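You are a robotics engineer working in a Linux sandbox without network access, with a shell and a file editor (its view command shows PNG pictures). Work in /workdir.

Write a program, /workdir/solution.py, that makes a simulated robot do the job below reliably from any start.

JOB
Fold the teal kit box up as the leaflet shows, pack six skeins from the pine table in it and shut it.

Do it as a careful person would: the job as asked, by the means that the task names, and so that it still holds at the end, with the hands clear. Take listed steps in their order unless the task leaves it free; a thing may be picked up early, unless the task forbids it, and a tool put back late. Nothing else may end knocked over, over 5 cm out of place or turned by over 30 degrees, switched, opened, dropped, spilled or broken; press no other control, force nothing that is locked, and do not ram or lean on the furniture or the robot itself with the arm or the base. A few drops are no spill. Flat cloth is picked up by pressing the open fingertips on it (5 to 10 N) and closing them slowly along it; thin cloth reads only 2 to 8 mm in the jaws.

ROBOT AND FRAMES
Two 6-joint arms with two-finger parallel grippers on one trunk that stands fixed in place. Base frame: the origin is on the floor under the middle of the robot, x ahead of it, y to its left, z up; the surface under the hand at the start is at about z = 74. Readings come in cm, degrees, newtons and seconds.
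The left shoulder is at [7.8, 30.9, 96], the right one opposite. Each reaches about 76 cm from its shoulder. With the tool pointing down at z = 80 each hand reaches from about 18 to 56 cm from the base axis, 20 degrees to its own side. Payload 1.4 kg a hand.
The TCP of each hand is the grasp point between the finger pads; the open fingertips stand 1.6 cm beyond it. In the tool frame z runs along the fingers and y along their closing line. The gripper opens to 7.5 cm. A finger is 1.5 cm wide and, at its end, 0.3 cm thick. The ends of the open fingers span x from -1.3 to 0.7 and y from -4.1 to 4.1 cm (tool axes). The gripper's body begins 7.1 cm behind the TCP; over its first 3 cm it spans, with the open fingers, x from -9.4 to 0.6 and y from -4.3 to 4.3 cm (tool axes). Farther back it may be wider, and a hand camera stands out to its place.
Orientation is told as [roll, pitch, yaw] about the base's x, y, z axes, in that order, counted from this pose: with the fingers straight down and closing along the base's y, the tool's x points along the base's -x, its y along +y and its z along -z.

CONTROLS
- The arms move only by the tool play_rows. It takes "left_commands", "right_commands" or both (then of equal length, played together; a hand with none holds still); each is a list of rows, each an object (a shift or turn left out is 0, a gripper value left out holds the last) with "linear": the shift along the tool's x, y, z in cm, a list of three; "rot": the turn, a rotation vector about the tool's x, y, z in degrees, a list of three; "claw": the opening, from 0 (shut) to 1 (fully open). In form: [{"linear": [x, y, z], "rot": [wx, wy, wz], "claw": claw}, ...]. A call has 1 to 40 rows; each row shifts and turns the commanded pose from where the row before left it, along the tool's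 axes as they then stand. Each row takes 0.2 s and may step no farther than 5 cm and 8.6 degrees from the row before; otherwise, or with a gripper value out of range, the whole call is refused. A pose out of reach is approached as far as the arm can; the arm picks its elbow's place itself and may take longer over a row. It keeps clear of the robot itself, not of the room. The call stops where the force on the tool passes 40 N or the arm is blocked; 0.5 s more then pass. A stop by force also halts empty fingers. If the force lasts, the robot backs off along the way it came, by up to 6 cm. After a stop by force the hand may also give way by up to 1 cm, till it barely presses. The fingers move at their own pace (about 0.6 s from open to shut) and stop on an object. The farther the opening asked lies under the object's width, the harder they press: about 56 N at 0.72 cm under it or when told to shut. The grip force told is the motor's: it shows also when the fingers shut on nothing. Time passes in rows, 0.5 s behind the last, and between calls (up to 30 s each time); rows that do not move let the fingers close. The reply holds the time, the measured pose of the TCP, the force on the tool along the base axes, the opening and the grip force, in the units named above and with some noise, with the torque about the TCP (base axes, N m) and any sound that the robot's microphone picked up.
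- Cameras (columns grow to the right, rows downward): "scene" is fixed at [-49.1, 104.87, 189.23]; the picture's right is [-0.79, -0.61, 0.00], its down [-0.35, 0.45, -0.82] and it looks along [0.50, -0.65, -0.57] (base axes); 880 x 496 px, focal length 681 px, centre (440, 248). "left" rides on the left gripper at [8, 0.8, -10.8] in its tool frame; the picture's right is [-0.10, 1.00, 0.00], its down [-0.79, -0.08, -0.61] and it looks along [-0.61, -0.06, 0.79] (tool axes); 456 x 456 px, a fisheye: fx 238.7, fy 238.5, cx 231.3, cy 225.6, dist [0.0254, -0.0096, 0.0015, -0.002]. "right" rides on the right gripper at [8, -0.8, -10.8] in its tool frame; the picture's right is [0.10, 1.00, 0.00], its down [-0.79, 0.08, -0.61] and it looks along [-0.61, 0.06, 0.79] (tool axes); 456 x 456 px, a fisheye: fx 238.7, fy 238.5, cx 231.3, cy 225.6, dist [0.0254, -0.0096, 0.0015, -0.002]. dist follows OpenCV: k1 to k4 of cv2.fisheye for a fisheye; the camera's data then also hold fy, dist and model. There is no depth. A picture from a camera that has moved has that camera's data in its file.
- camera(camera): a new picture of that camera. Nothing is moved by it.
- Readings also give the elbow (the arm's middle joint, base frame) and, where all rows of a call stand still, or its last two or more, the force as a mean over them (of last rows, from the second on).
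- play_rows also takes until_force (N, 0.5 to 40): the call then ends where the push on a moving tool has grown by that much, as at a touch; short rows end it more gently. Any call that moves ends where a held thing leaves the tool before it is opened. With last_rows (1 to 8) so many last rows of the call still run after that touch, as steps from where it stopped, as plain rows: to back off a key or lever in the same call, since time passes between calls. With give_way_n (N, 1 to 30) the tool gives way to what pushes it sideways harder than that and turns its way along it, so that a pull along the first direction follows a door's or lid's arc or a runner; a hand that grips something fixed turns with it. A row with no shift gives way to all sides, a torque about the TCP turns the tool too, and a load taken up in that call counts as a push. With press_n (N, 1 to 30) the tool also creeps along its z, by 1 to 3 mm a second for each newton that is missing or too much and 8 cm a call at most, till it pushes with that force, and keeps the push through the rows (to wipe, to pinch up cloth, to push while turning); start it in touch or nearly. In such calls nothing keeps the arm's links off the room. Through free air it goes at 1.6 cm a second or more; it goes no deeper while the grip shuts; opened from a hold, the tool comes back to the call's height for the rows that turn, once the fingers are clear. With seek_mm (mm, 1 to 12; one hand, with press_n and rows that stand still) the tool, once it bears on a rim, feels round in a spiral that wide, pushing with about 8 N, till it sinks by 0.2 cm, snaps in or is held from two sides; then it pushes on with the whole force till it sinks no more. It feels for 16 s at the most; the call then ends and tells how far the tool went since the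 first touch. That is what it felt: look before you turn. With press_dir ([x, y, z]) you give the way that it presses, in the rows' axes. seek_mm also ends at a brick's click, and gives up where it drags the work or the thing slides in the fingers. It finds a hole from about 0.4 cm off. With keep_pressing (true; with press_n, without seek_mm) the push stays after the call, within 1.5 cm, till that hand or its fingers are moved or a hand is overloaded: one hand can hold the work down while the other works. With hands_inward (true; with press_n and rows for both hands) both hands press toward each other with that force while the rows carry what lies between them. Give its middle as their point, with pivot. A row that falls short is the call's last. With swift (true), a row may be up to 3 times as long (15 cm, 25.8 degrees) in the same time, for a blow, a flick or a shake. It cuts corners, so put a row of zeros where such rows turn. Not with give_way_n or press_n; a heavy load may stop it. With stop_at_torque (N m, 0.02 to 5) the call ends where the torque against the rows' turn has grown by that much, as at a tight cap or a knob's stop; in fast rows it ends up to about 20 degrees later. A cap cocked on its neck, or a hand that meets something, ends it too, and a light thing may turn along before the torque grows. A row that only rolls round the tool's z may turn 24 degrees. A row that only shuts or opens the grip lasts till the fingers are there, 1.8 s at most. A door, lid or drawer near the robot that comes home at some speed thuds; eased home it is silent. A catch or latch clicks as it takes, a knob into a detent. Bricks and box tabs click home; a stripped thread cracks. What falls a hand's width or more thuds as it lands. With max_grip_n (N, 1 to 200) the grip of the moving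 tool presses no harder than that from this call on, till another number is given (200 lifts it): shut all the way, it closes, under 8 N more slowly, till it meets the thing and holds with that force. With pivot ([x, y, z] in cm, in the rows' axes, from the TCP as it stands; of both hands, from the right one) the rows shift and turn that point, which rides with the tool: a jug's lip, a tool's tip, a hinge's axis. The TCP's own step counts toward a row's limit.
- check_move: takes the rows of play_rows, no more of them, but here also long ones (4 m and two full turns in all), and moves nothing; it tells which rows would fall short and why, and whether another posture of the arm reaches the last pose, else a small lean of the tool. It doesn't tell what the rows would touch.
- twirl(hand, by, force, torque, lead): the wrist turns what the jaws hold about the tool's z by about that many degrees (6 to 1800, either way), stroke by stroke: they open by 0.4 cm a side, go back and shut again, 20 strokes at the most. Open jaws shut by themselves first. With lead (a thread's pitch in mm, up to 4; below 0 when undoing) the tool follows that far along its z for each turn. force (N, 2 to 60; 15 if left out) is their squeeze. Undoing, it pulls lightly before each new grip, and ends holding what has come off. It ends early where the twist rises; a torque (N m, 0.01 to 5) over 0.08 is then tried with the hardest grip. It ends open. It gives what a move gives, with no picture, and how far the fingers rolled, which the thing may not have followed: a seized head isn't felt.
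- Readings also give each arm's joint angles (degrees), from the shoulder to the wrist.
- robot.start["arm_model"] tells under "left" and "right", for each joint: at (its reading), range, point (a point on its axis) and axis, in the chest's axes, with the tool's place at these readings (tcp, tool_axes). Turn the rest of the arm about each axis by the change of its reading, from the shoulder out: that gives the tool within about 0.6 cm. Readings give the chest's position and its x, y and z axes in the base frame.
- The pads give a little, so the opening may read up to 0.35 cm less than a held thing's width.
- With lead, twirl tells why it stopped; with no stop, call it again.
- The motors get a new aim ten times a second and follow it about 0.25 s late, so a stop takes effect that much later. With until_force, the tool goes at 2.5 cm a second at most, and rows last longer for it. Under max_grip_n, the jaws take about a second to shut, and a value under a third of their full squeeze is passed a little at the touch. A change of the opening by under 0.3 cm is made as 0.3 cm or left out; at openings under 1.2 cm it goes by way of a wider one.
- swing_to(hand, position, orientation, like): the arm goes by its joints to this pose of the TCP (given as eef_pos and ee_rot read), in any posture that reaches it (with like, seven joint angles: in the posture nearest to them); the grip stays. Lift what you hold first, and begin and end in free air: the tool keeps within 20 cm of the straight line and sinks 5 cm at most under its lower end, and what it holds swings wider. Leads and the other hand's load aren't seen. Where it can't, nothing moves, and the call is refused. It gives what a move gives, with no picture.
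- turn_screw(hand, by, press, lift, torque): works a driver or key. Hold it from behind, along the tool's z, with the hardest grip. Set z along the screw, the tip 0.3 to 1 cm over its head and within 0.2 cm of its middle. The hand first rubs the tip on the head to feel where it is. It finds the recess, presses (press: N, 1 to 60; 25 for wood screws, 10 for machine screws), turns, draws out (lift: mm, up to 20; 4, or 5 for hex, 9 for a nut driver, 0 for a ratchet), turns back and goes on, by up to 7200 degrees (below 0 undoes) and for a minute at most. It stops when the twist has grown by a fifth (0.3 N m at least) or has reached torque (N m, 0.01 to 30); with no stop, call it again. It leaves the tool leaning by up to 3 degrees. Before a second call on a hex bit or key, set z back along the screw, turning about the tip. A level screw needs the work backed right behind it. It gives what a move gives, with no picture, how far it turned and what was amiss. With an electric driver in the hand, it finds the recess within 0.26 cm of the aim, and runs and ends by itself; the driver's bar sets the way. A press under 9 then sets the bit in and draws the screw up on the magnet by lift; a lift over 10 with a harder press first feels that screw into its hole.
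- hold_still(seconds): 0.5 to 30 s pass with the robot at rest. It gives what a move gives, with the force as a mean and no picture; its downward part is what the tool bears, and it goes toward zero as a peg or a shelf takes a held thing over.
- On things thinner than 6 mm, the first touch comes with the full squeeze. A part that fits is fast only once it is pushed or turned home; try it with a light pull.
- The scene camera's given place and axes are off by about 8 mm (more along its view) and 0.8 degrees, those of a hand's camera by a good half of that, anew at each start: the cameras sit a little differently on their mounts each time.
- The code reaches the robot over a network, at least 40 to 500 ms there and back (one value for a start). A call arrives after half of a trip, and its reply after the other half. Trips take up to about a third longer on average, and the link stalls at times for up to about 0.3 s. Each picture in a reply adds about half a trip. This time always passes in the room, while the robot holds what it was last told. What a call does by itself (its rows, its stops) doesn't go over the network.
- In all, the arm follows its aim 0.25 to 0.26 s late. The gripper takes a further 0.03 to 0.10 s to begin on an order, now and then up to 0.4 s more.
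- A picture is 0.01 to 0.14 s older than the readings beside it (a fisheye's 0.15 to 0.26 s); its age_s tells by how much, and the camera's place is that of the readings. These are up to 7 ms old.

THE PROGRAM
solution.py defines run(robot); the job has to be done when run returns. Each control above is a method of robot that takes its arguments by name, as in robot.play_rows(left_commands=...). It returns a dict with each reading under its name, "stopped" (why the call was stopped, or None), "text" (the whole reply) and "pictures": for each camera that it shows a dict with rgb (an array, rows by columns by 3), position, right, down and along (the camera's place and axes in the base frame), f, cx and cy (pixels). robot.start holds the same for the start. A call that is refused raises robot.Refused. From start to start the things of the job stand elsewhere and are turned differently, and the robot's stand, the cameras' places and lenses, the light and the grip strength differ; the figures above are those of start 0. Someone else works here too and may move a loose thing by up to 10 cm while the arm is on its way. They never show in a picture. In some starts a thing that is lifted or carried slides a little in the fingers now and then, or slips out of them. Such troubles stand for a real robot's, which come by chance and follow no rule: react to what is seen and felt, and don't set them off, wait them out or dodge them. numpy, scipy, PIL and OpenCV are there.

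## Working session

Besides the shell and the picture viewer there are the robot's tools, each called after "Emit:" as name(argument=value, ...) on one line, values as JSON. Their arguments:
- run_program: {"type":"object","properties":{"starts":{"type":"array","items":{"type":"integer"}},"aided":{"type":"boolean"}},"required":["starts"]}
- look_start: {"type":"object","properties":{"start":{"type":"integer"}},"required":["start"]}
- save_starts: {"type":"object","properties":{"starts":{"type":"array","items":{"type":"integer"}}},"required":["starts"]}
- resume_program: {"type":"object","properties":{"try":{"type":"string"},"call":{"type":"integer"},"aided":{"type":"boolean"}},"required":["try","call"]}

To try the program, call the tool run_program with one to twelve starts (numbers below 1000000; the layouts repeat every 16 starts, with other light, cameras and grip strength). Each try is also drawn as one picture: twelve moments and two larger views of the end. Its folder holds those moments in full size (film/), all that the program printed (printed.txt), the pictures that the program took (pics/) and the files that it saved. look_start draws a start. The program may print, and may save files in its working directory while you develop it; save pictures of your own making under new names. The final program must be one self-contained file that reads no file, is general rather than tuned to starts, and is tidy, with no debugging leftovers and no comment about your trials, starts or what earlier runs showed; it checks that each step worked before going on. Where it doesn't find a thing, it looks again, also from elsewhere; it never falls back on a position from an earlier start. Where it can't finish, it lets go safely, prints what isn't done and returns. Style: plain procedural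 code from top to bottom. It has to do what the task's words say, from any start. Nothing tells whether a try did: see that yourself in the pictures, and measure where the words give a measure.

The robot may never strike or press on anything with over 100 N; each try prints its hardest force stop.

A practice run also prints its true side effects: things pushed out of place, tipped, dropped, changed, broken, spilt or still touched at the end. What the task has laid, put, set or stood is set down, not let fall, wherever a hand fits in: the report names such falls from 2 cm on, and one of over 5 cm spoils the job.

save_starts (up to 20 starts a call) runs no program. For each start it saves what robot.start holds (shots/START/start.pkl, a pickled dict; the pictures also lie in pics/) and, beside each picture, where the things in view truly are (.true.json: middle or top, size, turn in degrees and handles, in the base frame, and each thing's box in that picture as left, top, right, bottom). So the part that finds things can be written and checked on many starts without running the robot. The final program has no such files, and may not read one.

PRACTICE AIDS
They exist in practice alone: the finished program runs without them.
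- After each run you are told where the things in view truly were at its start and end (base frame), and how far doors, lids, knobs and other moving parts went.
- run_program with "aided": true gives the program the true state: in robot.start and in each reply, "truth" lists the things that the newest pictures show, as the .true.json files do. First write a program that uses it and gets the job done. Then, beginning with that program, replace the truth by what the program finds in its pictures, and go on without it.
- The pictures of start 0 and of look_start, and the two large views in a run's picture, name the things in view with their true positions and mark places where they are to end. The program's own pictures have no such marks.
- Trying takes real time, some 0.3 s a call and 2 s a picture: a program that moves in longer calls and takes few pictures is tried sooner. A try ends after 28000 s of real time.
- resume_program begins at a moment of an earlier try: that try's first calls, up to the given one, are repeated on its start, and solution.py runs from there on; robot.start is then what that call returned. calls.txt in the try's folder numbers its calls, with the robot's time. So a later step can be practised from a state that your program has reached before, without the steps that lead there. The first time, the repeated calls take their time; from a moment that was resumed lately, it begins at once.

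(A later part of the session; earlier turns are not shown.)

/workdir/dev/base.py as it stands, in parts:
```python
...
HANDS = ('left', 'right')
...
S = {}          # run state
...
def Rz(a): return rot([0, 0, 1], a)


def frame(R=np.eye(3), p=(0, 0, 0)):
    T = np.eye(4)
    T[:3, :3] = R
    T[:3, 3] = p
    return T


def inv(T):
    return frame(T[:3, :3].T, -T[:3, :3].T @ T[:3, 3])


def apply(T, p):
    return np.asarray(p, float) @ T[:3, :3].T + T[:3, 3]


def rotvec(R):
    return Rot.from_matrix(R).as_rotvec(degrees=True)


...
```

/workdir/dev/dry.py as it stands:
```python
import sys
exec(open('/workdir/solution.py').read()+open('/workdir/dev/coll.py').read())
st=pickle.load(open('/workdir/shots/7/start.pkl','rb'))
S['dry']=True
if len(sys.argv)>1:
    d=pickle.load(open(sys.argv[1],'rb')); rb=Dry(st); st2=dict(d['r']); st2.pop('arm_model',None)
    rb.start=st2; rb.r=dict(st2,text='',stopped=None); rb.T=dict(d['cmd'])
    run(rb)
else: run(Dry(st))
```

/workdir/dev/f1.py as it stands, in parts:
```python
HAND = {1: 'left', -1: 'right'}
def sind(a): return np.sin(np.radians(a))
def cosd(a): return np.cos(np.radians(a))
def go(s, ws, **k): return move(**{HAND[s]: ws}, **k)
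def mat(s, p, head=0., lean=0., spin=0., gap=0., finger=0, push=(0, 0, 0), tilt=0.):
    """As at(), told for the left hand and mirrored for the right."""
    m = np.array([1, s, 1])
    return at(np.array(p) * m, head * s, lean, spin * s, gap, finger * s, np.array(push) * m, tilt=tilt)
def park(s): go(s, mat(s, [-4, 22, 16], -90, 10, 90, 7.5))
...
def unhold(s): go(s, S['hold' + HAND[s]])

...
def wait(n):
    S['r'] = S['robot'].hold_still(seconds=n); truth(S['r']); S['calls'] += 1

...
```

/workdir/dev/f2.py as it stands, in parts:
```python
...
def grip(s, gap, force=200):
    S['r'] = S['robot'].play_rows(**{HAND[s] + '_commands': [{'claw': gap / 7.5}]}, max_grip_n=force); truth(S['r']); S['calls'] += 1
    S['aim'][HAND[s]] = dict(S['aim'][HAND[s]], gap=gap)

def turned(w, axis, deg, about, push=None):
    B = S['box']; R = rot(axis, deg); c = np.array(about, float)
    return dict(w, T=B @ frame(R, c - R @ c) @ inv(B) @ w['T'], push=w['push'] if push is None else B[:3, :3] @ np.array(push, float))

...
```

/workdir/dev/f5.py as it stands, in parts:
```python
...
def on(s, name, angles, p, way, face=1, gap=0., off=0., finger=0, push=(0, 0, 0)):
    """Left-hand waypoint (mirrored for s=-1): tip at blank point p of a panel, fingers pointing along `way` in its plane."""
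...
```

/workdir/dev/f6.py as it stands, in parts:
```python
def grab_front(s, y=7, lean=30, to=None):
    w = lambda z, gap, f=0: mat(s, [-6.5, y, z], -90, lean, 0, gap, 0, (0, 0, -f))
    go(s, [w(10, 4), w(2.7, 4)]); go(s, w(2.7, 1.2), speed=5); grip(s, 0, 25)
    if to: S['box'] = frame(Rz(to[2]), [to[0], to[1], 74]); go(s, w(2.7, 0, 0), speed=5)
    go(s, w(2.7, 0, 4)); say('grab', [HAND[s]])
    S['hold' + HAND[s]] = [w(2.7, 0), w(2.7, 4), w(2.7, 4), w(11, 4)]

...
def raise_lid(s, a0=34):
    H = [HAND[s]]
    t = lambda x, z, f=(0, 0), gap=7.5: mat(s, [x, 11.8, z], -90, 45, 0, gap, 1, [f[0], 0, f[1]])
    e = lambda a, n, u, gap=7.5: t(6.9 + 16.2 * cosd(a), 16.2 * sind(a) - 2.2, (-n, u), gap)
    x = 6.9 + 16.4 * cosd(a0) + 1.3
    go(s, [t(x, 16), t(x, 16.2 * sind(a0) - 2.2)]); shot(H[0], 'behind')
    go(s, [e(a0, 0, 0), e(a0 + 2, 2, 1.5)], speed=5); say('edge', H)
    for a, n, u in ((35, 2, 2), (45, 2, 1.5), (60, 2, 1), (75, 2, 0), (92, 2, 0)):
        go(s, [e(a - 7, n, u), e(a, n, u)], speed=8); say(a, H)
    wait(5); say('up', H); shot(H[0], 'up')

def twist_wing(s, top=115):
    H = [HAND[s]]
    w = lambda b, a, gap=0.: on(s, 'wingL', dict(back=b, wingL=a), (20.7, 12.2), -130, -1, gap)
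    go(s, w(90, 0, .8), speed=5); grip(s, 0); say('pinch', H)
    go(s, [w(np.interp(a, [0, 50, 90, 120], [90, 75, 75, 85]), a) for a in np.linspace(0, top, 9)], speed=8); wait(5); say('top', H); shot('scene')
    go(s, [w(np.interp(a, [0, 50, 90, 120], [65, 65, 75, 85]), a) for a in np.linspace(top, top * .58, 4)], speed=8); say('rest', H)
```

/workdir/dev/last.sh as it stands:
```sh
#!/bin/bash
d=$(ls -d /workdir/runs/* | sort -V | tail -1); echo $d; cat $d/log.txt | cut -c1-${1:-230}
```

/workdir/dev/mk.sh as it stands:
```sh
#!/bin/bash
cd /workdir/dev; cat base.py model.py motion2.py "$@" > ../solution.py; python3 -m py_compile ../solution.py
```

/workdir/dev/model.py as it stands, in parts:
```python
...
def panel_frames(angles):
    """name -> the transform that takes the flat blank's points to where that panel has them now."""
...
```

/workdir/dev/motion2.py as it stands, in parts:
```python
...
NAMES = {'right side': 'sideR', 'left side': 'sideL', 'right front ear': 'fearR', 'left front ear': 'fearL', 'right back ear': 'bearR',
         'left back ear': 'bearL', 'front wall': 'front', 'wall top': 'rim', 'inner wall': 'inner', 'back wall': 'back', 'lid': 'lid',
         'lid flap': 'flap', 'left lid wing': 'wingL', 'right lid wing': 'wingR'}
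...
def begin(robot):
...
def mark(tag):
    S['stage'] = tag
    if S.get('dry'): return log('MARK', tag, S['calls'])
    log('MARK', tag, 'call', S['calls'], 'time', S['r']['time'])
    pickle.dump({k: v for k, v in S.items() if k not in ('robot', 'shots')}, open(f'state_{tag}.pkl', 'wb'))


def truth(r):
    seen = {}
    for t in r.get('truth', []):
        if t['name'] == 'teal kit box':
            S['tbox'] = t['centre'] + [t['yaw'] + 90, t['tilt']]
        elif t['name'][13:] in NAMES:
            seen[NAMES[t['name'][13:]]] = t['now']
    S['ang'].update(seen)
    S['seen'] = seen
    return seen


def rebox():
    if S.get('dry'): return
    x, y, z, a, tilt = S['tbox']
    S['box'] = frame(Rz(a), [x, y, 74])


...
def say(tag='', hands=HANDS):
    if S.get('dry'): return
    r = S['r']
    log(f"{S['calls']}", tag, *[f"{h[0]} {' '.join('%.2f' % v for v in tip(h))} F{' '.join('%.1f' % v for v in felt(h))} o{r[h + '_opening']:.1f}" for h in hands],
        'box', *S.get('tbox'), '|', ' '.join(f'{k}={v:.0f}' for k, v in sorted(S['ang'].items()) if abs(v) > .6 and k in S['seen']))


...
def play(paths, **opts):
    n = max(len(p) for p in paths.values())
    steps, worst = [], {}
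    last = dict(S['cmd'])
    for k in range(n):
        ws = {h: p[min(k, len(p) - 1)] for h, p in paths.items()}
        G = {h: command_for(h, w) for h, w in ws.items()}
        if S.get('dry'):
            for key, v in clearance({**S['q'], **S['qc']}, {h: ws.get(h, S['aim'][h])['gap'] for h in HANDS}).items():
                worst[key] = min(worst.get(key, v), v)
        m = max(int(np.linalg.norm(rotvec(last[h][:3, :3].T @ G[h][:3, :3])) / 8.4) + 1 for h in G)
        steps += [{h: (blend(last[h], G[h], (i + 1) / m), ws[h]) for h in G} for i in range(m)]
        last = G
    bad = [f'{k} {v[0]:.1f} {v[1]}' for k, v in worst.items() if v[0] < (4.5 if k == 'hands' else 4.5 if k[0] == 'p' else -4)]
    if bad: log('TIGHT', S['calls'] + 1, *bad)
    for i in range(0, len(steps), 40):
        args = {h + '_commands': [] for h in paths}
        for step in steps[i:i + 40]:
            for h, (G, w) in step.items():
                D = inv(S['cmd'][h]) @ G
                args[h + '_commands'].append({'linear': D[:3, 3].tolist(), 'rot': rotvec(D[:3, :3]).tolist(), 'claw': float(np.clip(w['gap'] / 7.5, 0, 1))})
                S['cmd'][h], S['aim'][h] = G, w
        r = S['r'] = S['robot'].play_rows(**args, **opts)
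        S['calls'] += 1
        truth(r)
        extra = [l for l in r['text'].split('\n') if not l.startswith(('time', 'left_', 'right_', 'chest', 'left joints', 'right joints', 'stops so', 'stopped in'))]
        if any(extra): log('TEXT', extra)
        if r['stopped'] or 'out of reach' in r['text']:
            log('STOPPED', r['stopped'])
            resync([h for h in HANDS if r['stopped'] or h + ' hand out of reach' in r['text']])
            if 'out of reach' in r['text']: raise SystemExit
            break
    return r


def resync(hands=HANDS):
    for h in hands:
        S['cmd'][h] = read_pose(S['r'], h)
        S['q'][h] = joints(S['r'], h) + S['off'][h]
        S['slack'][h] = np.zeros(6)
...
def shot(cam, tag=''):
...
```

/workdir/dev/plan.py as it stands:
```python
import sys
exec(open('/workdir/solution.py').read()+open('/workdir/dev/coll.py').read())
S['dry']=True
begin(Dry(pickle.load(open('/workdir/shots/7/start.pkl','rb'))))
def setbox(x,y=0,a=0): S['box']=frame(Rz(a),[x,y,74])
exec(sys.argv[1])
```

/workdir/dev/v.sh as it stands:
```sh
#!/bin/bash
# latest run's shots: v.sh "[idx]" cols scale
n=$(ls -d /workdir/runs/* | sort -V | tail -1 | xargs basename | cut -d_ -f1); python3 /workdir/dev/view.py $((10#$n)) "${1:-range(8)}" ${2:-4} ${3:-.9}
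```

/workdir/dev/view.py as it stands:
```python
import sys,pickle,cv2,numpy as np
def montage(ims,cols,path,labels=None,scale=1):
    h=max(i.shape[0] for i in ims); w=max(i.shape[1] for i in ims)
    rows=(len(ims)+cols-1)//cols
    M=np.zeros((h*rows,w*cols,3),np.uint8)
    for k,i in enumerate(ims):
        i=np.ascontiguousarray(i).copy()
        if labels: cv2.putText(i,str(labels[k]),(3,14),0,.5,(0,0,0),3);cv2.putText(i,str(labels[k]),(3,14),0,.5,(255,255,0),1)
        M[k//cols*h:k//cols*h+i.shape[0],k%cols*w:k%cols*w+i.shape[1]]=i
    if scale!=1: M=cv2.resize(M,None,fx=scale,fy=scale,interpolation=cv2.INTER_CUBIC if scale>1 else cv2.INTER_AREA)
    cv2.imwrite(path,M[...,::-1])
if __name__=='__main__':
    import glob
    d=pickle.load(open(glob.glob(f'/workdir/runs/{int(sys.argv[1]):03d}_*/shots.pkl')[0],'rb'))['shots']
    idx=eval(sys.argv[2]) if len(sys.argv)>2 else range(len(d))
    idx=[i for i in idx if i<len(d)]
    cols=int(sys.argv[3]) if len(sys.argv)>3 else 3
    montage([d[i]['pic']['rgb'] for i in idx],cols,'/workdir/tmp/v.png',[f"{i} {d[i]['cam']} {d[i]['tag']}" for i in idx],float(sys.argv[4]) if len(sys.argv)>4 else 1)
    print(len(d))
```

```bash
cd /workdir/dev; ./last.sh; ./v.sh "range(8)" 3 .7
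```

```text
/workdir/runs/043_start7
resumed /workdir/runs/042_start7/state_tipped2.pkl
149 grab r -6.70 -7.14 2.46 F-0.4 -1.4 -0.8 o0.9 box 32.2 -0.3 74.2 -1.0 0 | back=24 bearL=88 bearR=87 front=90 inner=100 rim=80 sideL=91 sideR=91
152 edge l 20.78 12.01 4.96 F-0.4 -1.4 -0.8 o7.5 box 32.2 -0.3 74.1 -1.0 0 | bearL=88 bearR=87 front=90 inner=100 rim=80 sideR=91
153 35 l 19.51 11.96 7.33 F0.0 -1.6 -0.7 o7.5 box 32.2 -0.3 74.2 0.0 0 | bearL=88 bearR=87 front=90 inner=100 lid=2 rim=80 sideR=91
154 45 l 17.71 11.90 9.35 F-0.4 -1.1 -0.4 o7.5 box 32.2 -0.3 74.1 -1.0 0 | bearL=88 bearR=87 front=90 inner=100 lid=4 rim=80 sideR=91
155 60 l 14.38 11.89 11.74 F0.0 -1.4 -1.1 o7.5 box 32.2 -0.3 74.2 0.0 0 | bearL=88 bearR=88 front=90 inner=100 lid=7 rim=80 sideR=91 wingL=1
156 75 l 10.26 11.89 13.04 F-1.2 -0.0 0.1 o7.5 box 32.1 -0.3 74.2 0.0 0 | bearL=89 bearR=89 front=90 inner=100 lid=8 rim=80 sideR=91 wingL=1
157 92 l 5.48 11.85 13.63 F-1.0 0.2 0.8 o7.5 box 32.1 -0.2 74.3 0.0 1 | bearR=90 front=90 inner=100 rim=80 sideL=91 sideR=91 wingL=2
158 up l 5.46 11.84 13.61 F-1.0 0.2 0.7 o7.5 box 32.0 -0.2 74.2 0.0 1 | bearR=90 front=90 inner=100 rim=80 sideL=91 sideR=91 wingL=2
MARK raised call 159 time 332.7
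161 pinch l 7.11 12.46 14.03 F-0.1 -1.1 -0.7 o0.2 box 31.9 -0.1 74.2 1.0 0 | bearR=89 front=90 inner=100 lid=6 rim=80 sideR=91 wingL=-1
163 top l 6.71 8.29 14.38 F-0.2 0.2 0.6 o0.2 box 31.9 -0.1 74.2 1.0 0 | bearL=89 front=90 inner=100 lid=6 rim=80 sideR=91 wingL=103
165 rest l 9.95 10.69 14.01 F-0.2 0.0 -0.2 o0.2 box 31.9 -0.2 74.2 1.0 0 | bearR=88 front=90 inner=100 lid=3 rim=80 sideR=91 wingL=60
MARK twisted call 165 time 349.5
3
```

View /workdir/tmp/v.png

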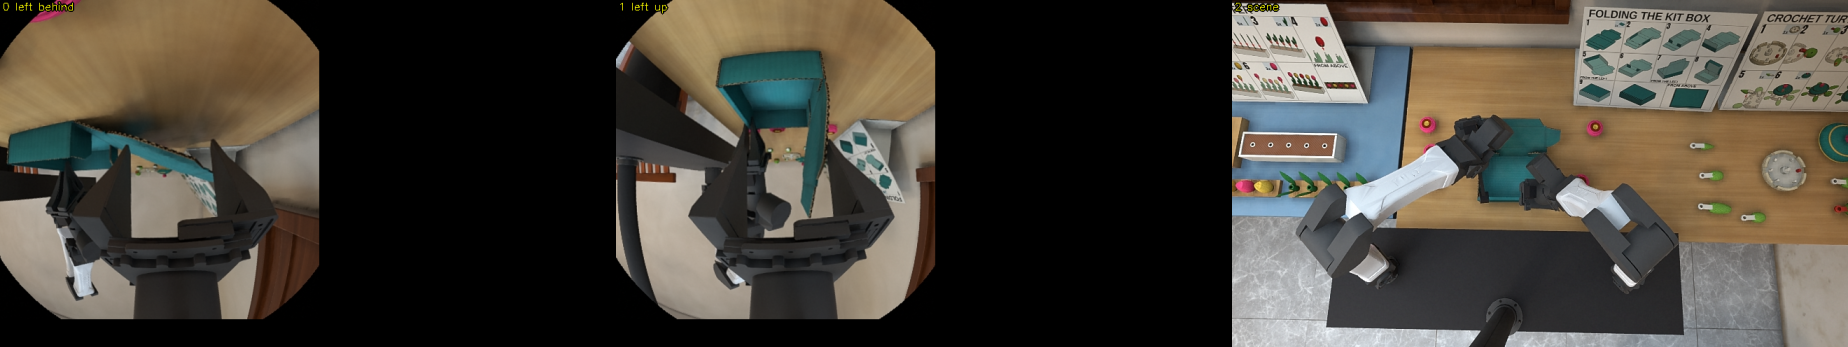

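```bash
cd /workdir/dev; python3 - <<'E'
s=open('motion2.py').read()
s=s.replace("""    S['ang'].update(seen)
""","""    for t in r.get('truth', []):
        for n, d in (('lid', 11.1), ('lid flap', 19.4)):
            if t['name'] == 'teal kit box ' + n and 'back' not in seen and 'tbox' in S and abs(seen.get('lid', S['ang'].get('lid', 0))) < 400:
                p = apply(inv(frame(Rz(S['tbox'][3]), [S['tbox'][0], S['tbox'][1], 74])), t['centre'])
                F = panel_frames(dict(S['ang'], **seen, back=0))[NAMES[n]]; c = apply(F, [6.9 + d, 0, .125])
                seen['back'] = np.degrees(np.angle(complex(p[0] - 6.9, p[2] - .125) / complex(c[0] - 6.9, c[2] - .125)))
    S['ang'].update(seen)
""",1)
open('motion2.py','w').write(s)
E
cat >> f6.py <<'E'

def let_wing(s, top=105, b=55):
    H = [HAND[s]]; a = top * .58
    w = lambda b, gap=0., p=(20.7, 12.2): on(s, 'wingL', dict(back=b, wingL=a), p, -130, -1, gap)
    go(s, w(b), speed=8); go(s, [w(b, 2.5), w(b, 2.5, (23.5, 16))], speed=8); say('free', H)

def nip_wing(s, b0, gap=1.5):
    H = [HAND[s]]
    def w(b, y, d, g):
        q = on(s, 'lid', dict(back=b), (20.3, y), -130, -1, g, d, -1)
        if b < 65:
            R = on(s, 'lid', dict(back=65), (20.3, y), -130, -1)['T'][:3, :3]
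            p = apply(q['T'], [0, q['y'], 0]); q['T'] = frame(R, p) @ frame(p=[0, -q['y'], 0])
        return q
    go(s, [w(b0, 17, 4, 5), w(b0, 13.5, 2.2, 5)]); shot(H[0], 'before')
    go(s, w(b0, 9.3, 2.2, 5), speed=5); say('90', H)
    go(s, w(b0 + 5, 8.3, 2.2, 3.2), speed=5); say('', H)
    go(s, w(70, 7.5, 2.2, 2.6), speed=5); say('', H)
    go(s, w(70, 5.2, 2.2, 2.4), speed=5); say('', H)
    go(s, w(70, 5.2, gap - .13, gap), speed=3); wait(5); say('nip', H); shot(H[0], 'nip')
    go(s, w(60, 5.2, 4.6, 6), speed=5); say('open', H)
    go(s, w(55, 14, 4.6, 7), speed=8); say('free', H); shot(H[0], 'after')
E
cat > e9.py <<'E'

def run(robot):
    begin(robot); rebox()
    let_wing(1); shot('left'); say('rest', ['left'])
    nip_wing(1, S['ang'].get('back', 48) if not S.get('dry') else 48); mark('wingL')
E
./mk.sh f1.py f2.py f4.py f5.py f6.py e9.py; python3 dry.py ../runs/043_start7/state_twisted.pkl
```

```text
resumed /workdir/runs/043_start7/state_twisted.pkl
UNREACHABLE 169 left [15.16, 17.0, 11.7] [2.0, 62.0, 47.0, 88.0, 39.0, -87.0] 5.54
UNREACHABLE 171 left [16.5, 12.66, 10.5] [7.0, 66.0, 41.0, 88.0, 37.0, -79.0] 1.62
MARK wingL 180
```

```bash
cd /workdir/dev; sed -i 's/if b < 65:/if b < 72:/; s/dict(back=65), (20.3, y)/dict(back=72), (20.3, y)/' f6.py; ./mk.sh f1.py f2.py f4.py f5.py f6.py e9.py; python3 dry.py ../runs/043_start7/state_twisted.pkl
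```

```text
resumed /workdir/runs/043_start7/state_twisted.pkl
MARK wingL 180
```

Emit:
resume_program(try="043_start7", call=165, aided=true)

```text
start 7: the program ran to its end; ended at 371 s after 15 calls; force stops 0; side effects: kit box front is still touched; kit box inner is still touched; picture: runs/044_start7/film.png
truly, at the start (base frame, cm): teal kit box middle [38.8, 3.0, 74.1], turned -88.0 degrees; skein middle [23.3, -20.6, 75.3], turned -82.0 degrees; teal kit box inside top [39.0, 3.0, 74.3], turned -88.0 degrees; skein middle [47.6, 26.2, 75.3], turned -132.0 degrees; skein middle [30.4, 23.2, 75.3], turned -168.0 degrees; skein middle [47.4, -24.0, 75.3], turned 50.0 degrees; skein middle [39.3, 24.1, 75.3], turned -139.0 degrees; skein middle [30.8, -19.7, 75.3], turned -31.0 degrees; teal kit box right front ear middle [29.7, -9.3, 74.1], turned to -0.0 degrees (shut 90.0, open 0.0); teal kit box right side middle [39.2, -9.0, 74.1], turned to 0.0 degrees (shut 90.0, open 0.0); teal kit box left side middle [38.5, 15.0, 74.1], turned to 0.0 degrees (shut 90.0, open 0.0); teal kit box left front ear middle [29.0, 14.7, 74.1], turned to -0.0 degrees (shut 90.0, open 0.0); teal kit box front wall middle [29.5, 2.7, 74.1], turned to -0.0 degrees (shut 90.0, open 0.0); teal kit box wall top middle [26.8, 2.7, 74.1], turned to -0.0 degrees (shut 90.0, open 0.0); teal kit box inner wall middle [24.2, 2.6, 74.1], turned to -0.0 degrees (shut 90.0, open 0.0); teal kit box right back ear middle [48.4, -8.7, 74.1], turned to 0.0 degrees (shut 90.0, open 0.0)
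truly, at the end (base frame, cm): teal kit box middle [32.2, -0.9, 74.3], turned -92.0 degrees; skein middle [23.3, -20.6, 75.3], turned -82.0 degrees; teal kit box inside top [32.3, -0.9, 74.4], turned -92.0 degrees; skein middle [47.6, 26.2, 75.3], turned -132.0 degrees; skein middle [30.4, 23.2, 75.3], turned -168.0 degrees; skein middle [47.4, -24.0, 75.3], turned 50.0 degrees; skein middle [39.2, 24.3, 75.3], turned -138.0 degrees; skein middle [30.8, -19.7, 75.3], turned -31.0 degrees; teal kit box right side middle [31.9, -10.5, 76.5], turned to 90.7 degrees (shut 90.0, open 0.0); teal kit box wall top middle [25.6, -0.7, 79.0], turned to 80.3 degrees (shut 90.0, open 0.0); teal kit box left lid wing middle [46.8, 8.7, 83.2], turned to 59.4 degrees (shut 90.0, open 0.0); teal kit box inner wall middle [25.9, -0.7, 76.8], turned to 100.1 degrees (shut 90.0, open 0.0); teal kit box front wall middle [25.3, -0.7, 76.6], turned to 89.8 degrees (shut 90.0, open 0.0); teal kit box right back ear middle [38.6, -8.1, 76.5], turned to 88.1 degrees (shut 90.0, open 0.0); teal kit box left back ear middle [39.0, 5.9, 76.7], turned to 88.6 degrees (shut 90.0, open 0.0); teal kit box back wall middle [40.8, -1.1, 75.9], turned to 42.3 degrees (shut 90.0, open 0.0)
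truly, parts that move: teal kit box right front ear turns from 90 (shut) to 0 (open) degrees: -0 at the start, -0 to -0 on the way, -0 at the end; teal kit box right side turns from 90 (shut) to 0 (open) degrees: 0 at the start, 0 to 90.7 on the way, 90.7 at the end; teal kit box left side turns from 90 (shut) to 0 (open) degrees: 0 at the start, 0 to 90.7 on the way, 90.7 at the end; teal kit box left front ear turns from 90 (shut) to 0 (open) degrees: -0 at the start, -0 to -0 on the way, -0 at the end; teal kit box front wall turns from 90 (shut) to 0 (open) degrees: -0 at the start, -0 to 90.5 on the way, 89.8 at the end; teal kit box wall top turns from 90 (shut) to 0 (open) degrees: -0 at the start, -0 to 80.3 on the way, 80.3 at the end; teal kit box inner wall turns from 90 (shut) to 0 (open) degrees: -0 at the start, -0 to 100.4 on the way, 100.1 at the end; teal kit box right back ear turns from 90 (shut) to 0 (open) degrees: 0 at the start, 0 to 90 on the way, 88.1 at the end
```

```bash
cd /workdir/dev; ./last.sh; ./v.sh "range(8)" 4 .9
```

```text
/workdir/runs/044_start7
resumed /workdir/runs/043_start7/state_twisted.pkl
167 free l 11.80 12.54 17.24 F0.5 -0.6 -0.9 o2.5 box 31.9 -0.2 74.1 0.0 0 | back=44 bearR=88 front=90 inner=100 rim=80 sideR=91 wingL=59
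168 rest l 11.80 12.54 17.24 F0.5 -0.6 -0.9 o2.5 box 31.9 -0.2 74.1 0.0 0 | back=44 bearR=88 front=90 inner=100 rim=80 sideR=91 wingL=59
171 90 l 15.01 9.61 10.82 F-0.5 -0.8 -0.5 o5.0 box 32.0 -0.3 74.1 0.0 0 | back=55 bearR=88 front=90 inner=100 lid=1 rim=80 sideR=91 wingL=62
172  l 14.55 8.79 11.62 F-1.0 -1.8 -1.6 o3.2 box 32.2 -0.5 74.2 -2.0 0 | back=60 bearR=88 front=90 inner=100 lid=1 rim=80 sideR=91 wingL=62
173  l 9.74 8.55 12.96 F-1.1 -3.2 -1.4 o2.6 box 32.3 -0.6 74.2 -3.0 0 | back=80 bearL=89 front=90 inner=100 lid=4 rim=80 sideR=91 wingL=60
174  l 10.43 6.94 12.87 F-1.5 -4.9 -0.8 o2.6 box 32.9 -1.4 74.3 -6.0 1 | back=82 bearL=89 front=90 inner=100 lid=4 rim=80 sideR=91 wingL=60
176 nip l 10.95 6.92 12.44 F-1.0 -4.3 -0.2 o1.6 box 32.8 -1.4 74.3 -6.0 1 | back=79 bearL=89 front=90 inner=100 lid=4 rim=80 sideR=91 wingL=60
178 open l 10.27 6.82 13.32 F-1.0 -3.9 0.6 o6.0 box 32.9 -1.5 74.4 -6.0 1 | back=82 bearL=89 front=90 inner=100 lid=5 rim=80 sideR=91 wingL=60
179 free l 10.77 14.04 13.83 F0.2 -0.1 -0.2 o7.0 box 32.2 -0.9 74.3 -2.0 1 | back=42 bearL=89 bearR=88 front=90 inner=100 rim=80 sideR=91 wingL=59
MARK wingL call 180 time 371.2
4
```

View /workdir/tmp/v.png

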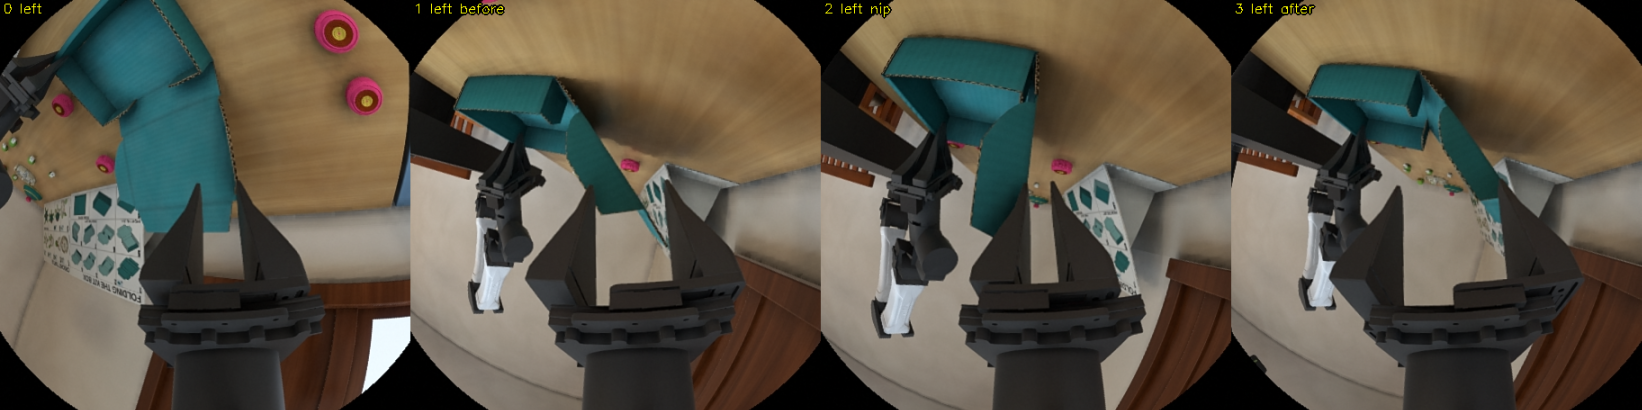

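```bash
cd /workdir/dev
python3 plan.py "
for bx,hd in ((32,0),(36,0),(36,-15),(36,-30),(33,-30)):
  setbox(bx,0,hd); print('box',bx,hd)
  A=reach(1,[on(1,'wingL',dict(back=b,lid=l,wingL=a),(20.7,12),-130,-1) for b,l,a in ((90,0,0),(75,0,90),(90,0,120),(90,0,140),(90,12,140),(90,0,155),(90,12,155))])
  B=reach(-1,[on(-1,'wingL',dict(back=90),(20.7,12),-130,-1),on(-1,'lid',dict(back=90),(20.3,6),-130,-1,1.5,.6)])
  apart(1,A[3:6:2],B)
"
```

```text
box 32 0
  q [ 12.  16. 114.  36.  41. -72.] err 0.0 lim 39 j5 tab 13.0 plat 20.2
  q [ 37.  11. 115.  24. 110.  32.] err 0.0 lim 60 j3 tab 17.4 plat 7.6
  q [ 53.  19. 109.  43. 139.  79.] err 0.0 lim 39 j5 tab 13.0 plat 4.5
  q [ 53.  35.  86.  74. 138. 109.] err 0.0 lim 9 j6 tab 13.0 plat 8.7
  q [ 59.  33.  96.  70. 146. 118.] err 5.1 lim 0 j6 tab 10.1 plat 5.8
  q [ 51.  47.  66.  88. 134. 118.] err 9.0 lim 0 j4 tab 12.9 plat 12.3
  q [ 56.  42.  80.  88. 139. 118.] err 22.8 lim 0 j4 tab 10.9 plat 6.4
  q [ 12.  16. 114.  36.  41. -72.] err 0.0 lim 39 j5 tab 13.0 plat 20.2
  q [ 22.  17. 115.  24.  45. -58.] err 0.0 lim 43 j5 tab 12.6 plat 19.5
  apart [('3.1', 'j5/finger'), ('-1.7', 'j5/body'), ('-0.2', 'j5/finger'), ('-4.5', 'j5/body')]
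box 36 0
  q [ 11.  24. 103.  41.  41. -74.] err 0.0 lim 39 j5 tab 13.0 plat 24.1
  q [ 34.  18. 107.  25. 109.  29.] err 0.0 lim 63 j4 tab 17.4 plat 11.3
  q [ 48.  23. 104.  39. 139.  72.] err 0.0 lim 39 j5 tab 13.0 plat 8.5
  q [ 48.  39.  78.  72. 139. 103.] err 0.0 lim 15 j6 tab 13.0 plat 12.7
  q [ 53.  35.  92.  65. 148. 114.] err 0.0 lim 4 j6 tab 10.2 plat 10.7
  q [ 47.  54.  54.  88. 135. 118.] err 8.2 lim 0 j4 tab 12.9 plat 18.0
  q [ 52.  46.  72.  87. 142. 118.] err 16.5 lim 0 j6 tab 10.8 plat 11.5
  q [ 11.  24. 103.  41.  41. -74.] err 0.0 lim 39 j5 tab 13.0 plat 24.1
  q [ 20.  24. 104.  30.  44. -61.] err 0.0 lim 42 j5 tab 12.6 plat 23.4
  apart [('3.3', 'j5/finger'), ('-1.5', 'j5/body'), ('-0.0', 'j5/finger'), ('-3.6', 'j5/body')]
box 36 -15
  q [ 12.  41.  75.  67.  40. -94.] err 0.0 lim 21 j4 tab 13.0 plat 23.9
  q [ 33.  22. 102.  22. 100.  14.] err 0.0 lim 66 j4 tab 17.4 plat 13.9
  q [ 46.  19. 112.  19. 132.  49.] err 0.0 lim 46 j5 tab 13.0 plat 8.8
  q [ 48.  33.  89.  50. 139.  79.] err 0.0 lim 38 j4 tab 13.0 plat 11.5
  q [ 52.  26. 107.  33. 147.  83.] err 0.0 lim 31 j5 tab 10.2 plat 9.6
  q [ 48.  47.  66.  77. 139. 102.] err 0.0 lim 11 j4 tab 13.0 plat 14.9
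  q [ 52.  37.  86.  62. 146. 110.] err 0.0 lim 8 j6 tab 11.1 plat 12.9
  q [ 11.   9. 125.  19.  46. -53.] err 0.0 lim 44 j5 tab 13.0 plat 17.4
  q [ 20.  13. 122.  11.  51. -42.] err 0.0 lim 49 j5 tab 12.6 plat 18.4
  apart [('5.0', 'j5/finger'), ('0.7', 'j5/body'), ('2.1', 'j5/finger'), ('-2.0', 'j5/body')]
box 36 -30
  q [  16.   69.   24.   88.   42. -112.] err 15.4 lim 0 j4 tab 13.5 plat 18.9
  q [32. 27. 96. 23. 91.  2.] err 0.0 lim 65 j4 tab 17.4 plat 16.8
  q [ 43.  18. 116.   6. 122.  31.] err 0.0 lim 56 j5 tab 13.0 plat 9.7
  q [ 47.  28.  98.  29. 135.  57.] err 0.0 lim 43 j5 tab 13.0 plat 10.8
  q [ 50.  20. 118.   6. 140.  57.] err 0.0 lim 38 j5 tab 10.2 plat 9.0
  q [ 49.  40.  78.  55. 140.  80.] err 0.0 lim 33 j4 tab 13.0 plat 13.1
  q [ 51.  29. 100.  34. 144.  82.] err 0.0 lim 34 j5 tab 11.1 plat 11.3
  q [ 15.  -6. 142.   4.  57. -33.] err 0.0 lim 33 j3 tab 13.0 plat 9.9
  q [ 24.   4. 135.  -3.  63. -25.] err 0.0 lim 40 j3 tab 12.6 plat 12.4
  apart [('7.3', 'j5/finger'), ('3.1', 'j5/body'), ('4.3', 'j5/finger'), ('0.2', 'j5/body')]
box 33 -30
  q [  17.   54.   54.   88.   42. -110.] err 0.1 lim 0 j4 tab 13.0 plat 21.6
  q [ 35.  21. 103.  21.  93.   4.] err 0.0 lim 67 j4 tab 17.4 plat 13.9
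  q [ 47.  14. 120.   6. 124.  34.] err 0.0 lim 54 j5 tab 13.0 plat 6.7
  q [ 51.  25. 103.  31. 136.  62.] err 0.0 lim 42 j5 tab 13.0 plat 7.8
  q [ 54.  17. 121.  10. 142.  62.] err 0.0 lim 36 j5 tab 10.2 plat 6.0
  q [ 52.  36.  83.  57. 140.  85.] err 0.0 lim 31 j4 tab 13.0 plat 10.1
  q [ 54.  26. 104.  38. 145.  88.] err 0.0 lim 30 j6 tab 11.1 plat 8.3
  q [ 17. -13. 148.   4.  58. -31.] err 0.0 lim 27 j3 tab 13.0 plat 6.9
  q [ 27.  -2. 141.  -4.  65. -23.] err 0.0 lim 34 j3 tab 12.6 plat 9.4
  apart [('6.8', 'j5/finger'), ('2.6', 'j5/body'), ('3.8', 'j5/finger'), ('-0.3', 'j5/body')]
```

```bash
cd /workdir/dev; cat >> f6.py <<'E'

def nip_wing(s, b0=44, last=1.5):
    H = [HAND[s]]
    def w(edge, z, dl, gap, lean=0):
        """edge: (x, y) of the far finger's straight edge."""
        c = np.array(edge) + .7 * np.array([sind(dl), cosd(dl)])
        return mat(s, [c[0], c[1], z], 0, lean, 90 - dl, gap, -1)
    def k(th, dl, a=1.1, X=7.0):
        L = np.array([-3.8 * cosd(th), 3.8 * sind(th)]) + a * np.array([cosd(dl), sind(dl)])
        gap = (L[1] + .25) / cosd(dl)
        return w([X, 9.3 - L[0] - gap * sind(dl)], 13.8, dl, gap)
    x, z = 6.9 + 21.3 * cosd(b0) + 1.5, 21.3 * sind(b0)
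    go(s, [w([x - 8, 8], z + 6, 50, 7.5, 15), w([x, 7], z + 2, 50, 7.5, 15), w([x + .7, 7], z - 2.2, 50, 7.5, 15)]); shot(H[0], 'behind')
    go(s, [w([17, 7], 14.5, 50, 7.5, 8), w([12, 7], 14.5, 50, 7.5), w([7, 7], 13.8, 50, 7.5)], speed=10); say('up', H); shot(H[0], 'up')
    for th, dl in ((62, 50), (80, 48), (100, 42), (120, 32), (140, 22), (152, 14)):
        go(s, k(th, dl), speed=5); say(th, H)
    go(s, w([7, 4.7], 13.8, 10, last), speed=3); wait(5); say('nip', H); shot(H[0], 'nip')
    go(s, [k(140, 22), k(120, 32), k(100, 42), w([7, 7], 13.8, 50, 7.5)], speed=8); say('open', H)
    go(s, [w([12, 7], 14.5, 50, 7.5), w([17, 7], 15.5, 50, 7.5, 8), w([x - 2, 7], z + 3, 50, 7.5, 15), w([x - 8, 8], z + 7, 50, 7.5, 15)], speed=10); say('free', H); shot(H[0], 'after')
E
cat > e9.py <<'E'

def run(robot):
    begin(robot); rebox()
    let_wing(1); go(1, mat(1, [8, 16, 22], -90, 20, 60, 4)); mark('wing60')
    nip_wing(1); mark('wingL')
E
./mk.sh f1.py f2.py f4.py f5.py f6.py e9.py; python3 dry.py ../runs/043_start7/state_twisted.pkl; python3 plan.py "
setbox(0);print(mat(1,[0,0,0],0,0,40,7.5,-1)['T'].round(2))"
```

```text
resumed /workdir/runs/043_start7/state_twisted.pkl
MARK wing60 168
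TIGHT 175 hands 3.6 cam/j5
TIGHT 176 hands 2.8 cam/j5
TIGHT 177 hands 2.8 cam/j5
TIGHT 178 hands 3.1 cam/j5
TIGHT 179 hands 3.8 cam/j5
TIGHT 182 hands 2.7 cam/j5
MARK wingL 184
[[-0.77 -0.64  0.   -2.41]
 [-0.64  0.77  0.    2.87]
 [ 0.    0.   -1.   74.  ]
 [ 0.    0.    0.    1.  ]]
```

```bash
cd /workdir/dev; cat > e9.py <<'E'

def run(robot):
    begin(robot); rebox()
    let_wing(1); go(1, mat(1, [8, 16, 22], -90, 20, 60, 4)); unhold(-1); rebox(); grab_front(-1, 7.8, 36); mark('wing60')
    nip_wing(1); mark('wingL')
E
./mk.sh f1.py f2.py f4.py f5.py f6.py e9.py; python3 dry.py ../runs/043_start7/state_twisted.pkl
```

```text
resumed /workdir/runs/043_start7/state_twisted.pkl
MARK wing60 173
MARK wingL 189
```

Emit:
resume_program(try="043_start7", call=165, aided=true)

```text
start 7: the program ran to its end; ended at 390 s after 24 calls; force stops 0; side effects: kit box front is still touched; kit box inner is still touched; picture: runs/045_start7/film.png
truly, at the start (base frame, cm): teal kit box middle [38.8, 3.0, 74.1], turned -88.0 degrees; skein middle [23.3, -20.6, 75.3], turned -82.0 degrees; teal kit box inside top [39.0, 3.0, 74.3], turned -88.0 degrees; skein middle [47.6, 26.2, 75.3], turned -132.0 degrees; skein middle [30.4, 23.2, 75.3], turned -168.0 degrees; skein middle [47.4, -24.0, 75.3], turned 50.0 degrees; skein middle [39.3, 24.1, 75.3], turned -139.0 degrees; skein middle [30.8, -19.7, 75.3], turned -31.0 degrees; teal kit box right front ear middle [29.7, -9.3, 74.1], turned to -0.0 degrees (shut 90.0, open 0.0); teal kit box right side middle [39.2, -9.0, 74.1], turned to 0.0 degrees (shut 90.0, open 0.0); teal kit box left side middle [38.5, 15.0, 74.1], turned to 0.0 degrees (shut 90.0, open 0.0); teal kit box left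 front ear middle [29.0, 14.7, 74.1], turned to -0.0 degrees (shut 90.0, open 0.0); teal kit box front wall middle [29.5, 2.7, 74.1], turned to -0.0 degrees (shut 90.0, open 0.0); teal kit box wall top middle [26.8, 2.7, 74.1], turned to -0.0 degrees (shut 90.0, open 0.0); teal kit box inner wall middle [24.2, 2.6, 74.1], turned to -0.0 degrees (shut 90.0, open 0.0); teal kit box right back ear middle [48.4, -8.7, 74.1], turned to 0.0 degrees (shut 90.0, open 0.0)
truly, at the end (base frame, cm): teal kit box middle [32.3, -0.5, 74.2], turned -90.0 degrees; skein middle [23.3, -20.6, 75.3], turned -82.0 degrees; teal kit box inside top [32.4, -0.5, 74.4], turned -90.0 degrees; skein middle [47.6, 26.2, 75.3], turned -132.0 degrees; skein middle [30.4, 23.2, 75.3], turned -168.0 degrees; skein middle [47.4, -24.0, 75.3], turned 50.0 degrees; skein middle [39.2, 24.3, 75.3], turned -138.0 degrees; skein middle [30.8, -19.7, 75.3], turned -31.0 degrees; teal kit box right side middle [32.3, -10.2, 76.6], turned to 89.1 degrees (shut 90.0, open 0.0); teal kit box wall top middle [25.7, -0.4, 79.0], turned to 80.2 degrees (shut 90.0, open 0.0); teal kit box inner wall middle [26.0, -0.5, 76.7], turned to 100.2 degrees (shut 90.0, open 0.0); teal kit box front wall middle [25.4, -0.5, 76.6], turned to 90.1 degrees (shut 90.0, open 0.0); teal kit box right back ear middle [38.9, -7.5, 76.6], turned to 88.1 degrees (shut 90.0, open 0.0); teal kit box left lid wing middle [46.2, 8.6, 83.3], turned to 94.8 degrees (shut 90.0, open 0.0); teal kit box left front ear middle [25.7, 6.2, 76.5], turned to 89.7 degrees (shut 90.0, open 0.0); teal kit box lid flap middle [53.2, -0.5, 87.6], turned to 0.3 degrees (shut 90.0, open 0.0)
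truly, parts that move: teal kit box right front ear turns from 90 (shut) to 0 (open) degrees: -0 at the start, -0 to -0 on the way, -0 at the end; teal kit box right side turns from 90 (shut) to 0 (open) degrees: 0 at the start, 0 to 90.7 on the way, 89.1 at the end; teal kit box left side turns from 90 (shut) to 0 (open) degrees: 0 at the start, 0 to 90.7 on the way, 90.7 at the end; teal kit box left front ear turns from 90 (shut) to 0 (open) degrees: -0 at the start, -0 to 89.7 on the way, 89.7 at the end; teal kit box front wall turns from 90 (shut) to 0 (open) degrees: -0 at the start, -0 to 90.4 on the way, 90.1 at the end; teal kit box wall top turns from 90 (shut) to 0 (open) degrees: -0 at the start, -0 to 80.4 on the way, 80.2 at the end; teal kit box inner wall turns from 90 (shut) to 0 (open) degrees: -0 at the start, -0 to 100.4 on the way, 100.2 at the end; teal kit box right back ear turns from 90 (shut) to 0 (open) degrees: 0 at the start, 0 to 89.4 on the way, 88.1 at the end
```

```bash
cd /workdir/dev; ./last.sh; ./v.sh "range(8)" 4 .9
```

```text
/workdir/runs/045_start7
resumed /workdir/runs/043_start7/state_twisted.pkl
167 free l 11.77 12.62 17.25 F0.6 -0.8 -0.9 o2.5 box 31.9 -0.2 74.1 0.0 0 | back=44 bearR=88 front=90 inner=100 rim=80 sideR=91 wingL=59
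173 grab r -6.34 -7.50 2.71 F-0.2 -1.3 -2.7 o0.9 box 32.2 -0.5 74.1 1.0 0 | back=42 bearR=88 front=90 inner=100 rim=80 sideL=91 sideR=90 wingL=59
MARK wing60 call 173 time 360.7
176 up l 8.00 7.24 13.99 F-0.1 -0.5 -1.5 o7.5 box 32.1 -0.5 74.2 1.0 0 | back=85 bearR=89 front=90 inner=100 lid=6 rim=80 sideR=90 wingL=59
178 62 l 7.79 5.46 13.98 F-0.3 -0.4 -0.7 o7.1 box 32.1 -0.5 74.2 1.0 0 | back=86 bearR=89 front=90 inner=100 lid=5 rim=80 sideR=90 wingL=59
179 80 l 7.88 4.92 13.87 F-0.5 -1.5 -1.9 o7.1 box 32.1 -0.5 74.2 1.0 0 | back=86 bearR=89 front=90 inner=100 lid=5 rim=80 sideR=90 wingL=63
STOPPED stopped in row 2 (left hand): the held thing left the tool; the commanded pose is now the measured one
180 100 l 5.77 6.62 13.92 F0.0 0.0 0.0 o6.5 box 32.3 -0.8 74.2 -1.0 0 | back=85 bearR=89 front=90 inner=100 lid=6 rim=80 sideR=90 wingL=75
181 120 l 8.38 4.05 13.95 F-1.5 0.2 -0.8 o5.0 box 33.0 -1.1 74.2 -5.0 0 | back=87 bearR=89 front=90 inner=100 lid=6 rim=80 sideR=90 wingL=102
STOPPED stopped in row 3 (left hand): the held thing left the tool; the commanded pose is now the measured one
182 140 l 6.85 4.81 13.87 F0.0 0.0 0.0 o3.2 box 32.9 -0.9 74.2 -3.0 0 | back=88 bearR=89 front=90 inner=100 lid=6 rim=80 sideR=90 wingL=138
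STOPPED stopped in row 2 (left hand): the held thing left the tool; the commanded pose is now the measured one
183 152 l 6.65 5.19 13.84 F0.0 0.0 0.0 o2.2 box 32.5 -0.7 74.2 -1.0 0 | back=88 bearL=90 front=90 inner=100 lid=6 rim=80 sideR=89 wingL=152
185 nip l 7.25 5.31 13.86 F-0.3 0.1 0.5 o1.5 box 32.3 -0.6 74.2 -1.0 0 | back=88 bearL=90 front=90 inner=100 lid=6 rim=80 sideR=89 wingL=163
187 open l 7.80 7.05 13.94 F-0.3 0.7 0.6 o7.5 box 32.2 -0.5 74.2 0.0 0 | back=88 bearR=89 front=90 inner=100 lid=5 rim=80 sideR=89 wingL=95
188 free l 15.69 8.45 21.61 F0.6 0.1 0.2 o7.5 box 32.3 -0.5 74.2 0.0 0 | back=44 bearR=88 front=90 inner=100 rim=80 sideR=89 wingL=95
MARK wingL call 189 time 389.5
4
```

View /workdir/tmp/v.png

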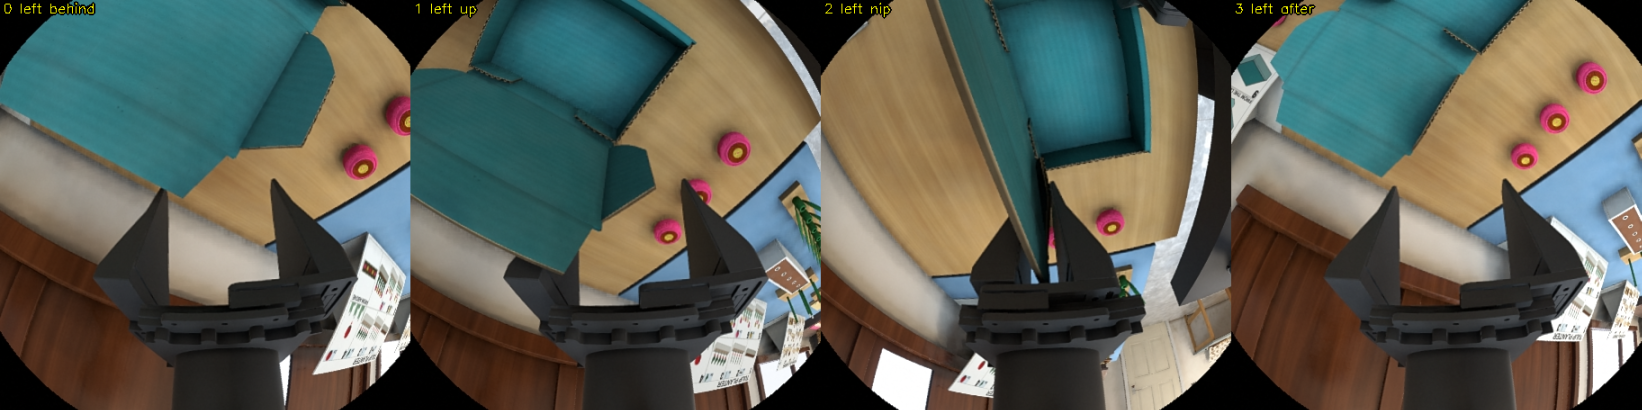

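```bash
cd /workdir/dev
python3 - <<'E'
s=open('motion2.py').read()
s=s.replace("""    for i in range(0, len(steps), 40):
        args""","""    i = 0
    while i < len(steps):
        args""")
s=s.replace("""            if 'out of reach' in r['text']: raise SystemExit
            break
    return r""","""            if 'out of reach' in r['text']: raise SystemExit
            if 'held thing' in r['stopped']:
                i += int(r['stopped'].split('row ')[1].split()[0])
                rest = steps[min(i, len(steps) - 1):]
                lead = {h: aims[h] for h in HANDS if h not in paths}
                return play({**{h: [st[h][1] for st in rest] for h in paths}, **{h: [w] for h, w in lead.items()}}, **opts)
            break
        i += 40
    return r""")
s=s.replace("""    steps, worst = [], {}
""","""    steps, worst, aims = [], {}, dict(S['aim'])
""")
s=s.replace("m = max(int(np.linalg.norm(rotvec(last[h][:3, :3].T @ G[h][:3, :3])) / 8.4) + 1 for h in G)","m = max(int(max(np.linalg.norm(rotvec(last[h][:3, :3].T @ G[h][:3, :3])) / 8.4, np.linalg.norm(last[h][:3, 3] - G[h][:3, 3]) / 4.8)) + 1 for h in G)")
open('motion2.py','w').write(s)
E
cat >> f6.py <<'E'

def twist_flap(s, top=130, b0=44, way=-165, y=5.5):
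    H = [HAND[s]]
    w = lambda b, a, gap=0., x=26., off=0., finger=0: on(s, 'flap', dict(back=b, flap=a), (x, y), way, -1, gap, off, finger)
    t = lambda x, z, lean: turned(mat(s, [x, y, z], -90, 180 + way, 0, 5, 1), [0, 1, 0], -lean, [x, 0, z])
    x, z = 6.9 + 21.3 * cosd(b0) + 1.5, 21.3 * sind(b0)
    go(s, [t(x - 6, z + 6, 10), t(x, z + 2, 10), t(x + .5, z - 2.2, 10)]); shot(H[0], 'behind')
    go(s, [t(17, 16, 5), t(12, 18, 0), t(7.2, 19.1, 0)], speed=10); say('up', H)
    go(s, w(90, 0, .8), speed=5); grip(s, 0); say('pinch', H)
    b = lambda a: np.interp(a, [0, 40, top], [90, 65, 40])
    go(s, [w(b(a), a) for a in np.linspace(0, top, 10)], speed=8); wait(5); say('top', H); shot('scene')
    go(s, [w(44, a) for a in np.linspace(top, top * .58, 5)], speed=8); say('rest', H)
    go(s, [w(44, top * .58, 3), w(44, top * .58, 3, 32)], speed=8); say('free', H); shot(H[0])
E
cat > e9.py <<'E'

def run(robot):
    begin(robot); rebox()
    unhold(-1); park(-1); go(1, mat(1, [-4, 14, 20], -90, 20, 0, 4)); rebox(); grab_front(1, 7.8, 36, (32, 0, 0))
    go(-1, mat(-1, [4, 20, 18], -90, 30, 30, 7.5))
    raise_lid(-1, 44); twist_wing(-1, 110); let_wing(-1, 110); go(-1, mat(-1, [8, 16, 22], -90, 20, 60, 4))
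    nip_wing(-1, 44, 1.7); mark('wingR')
    twist_flap(-1); mark('flap')
E
sed -i 's/for a, n, u in ((35, 2, 2), (45, 2, 1.5), (60, 2, 1), (75, 2, 0), (92, 2, 0)):/for a, n, u in [v for v in ((35, 2, 2), (45, 2, 1.5), (60, 2, 1), (75, 2, 0), (92, 2, 0)) if v[0] > a0 + 8]:/' f6.py
./mk.sh f1.py f2.py f4.py f5.py f6.py e9.py; python3 dry.py ../runs/045_start7/state_wingL.pkl
```

```text
resumed /workdir/runs/045_start7/state_wingL.pkl
MARK wingR 231
MARK flap 242
```

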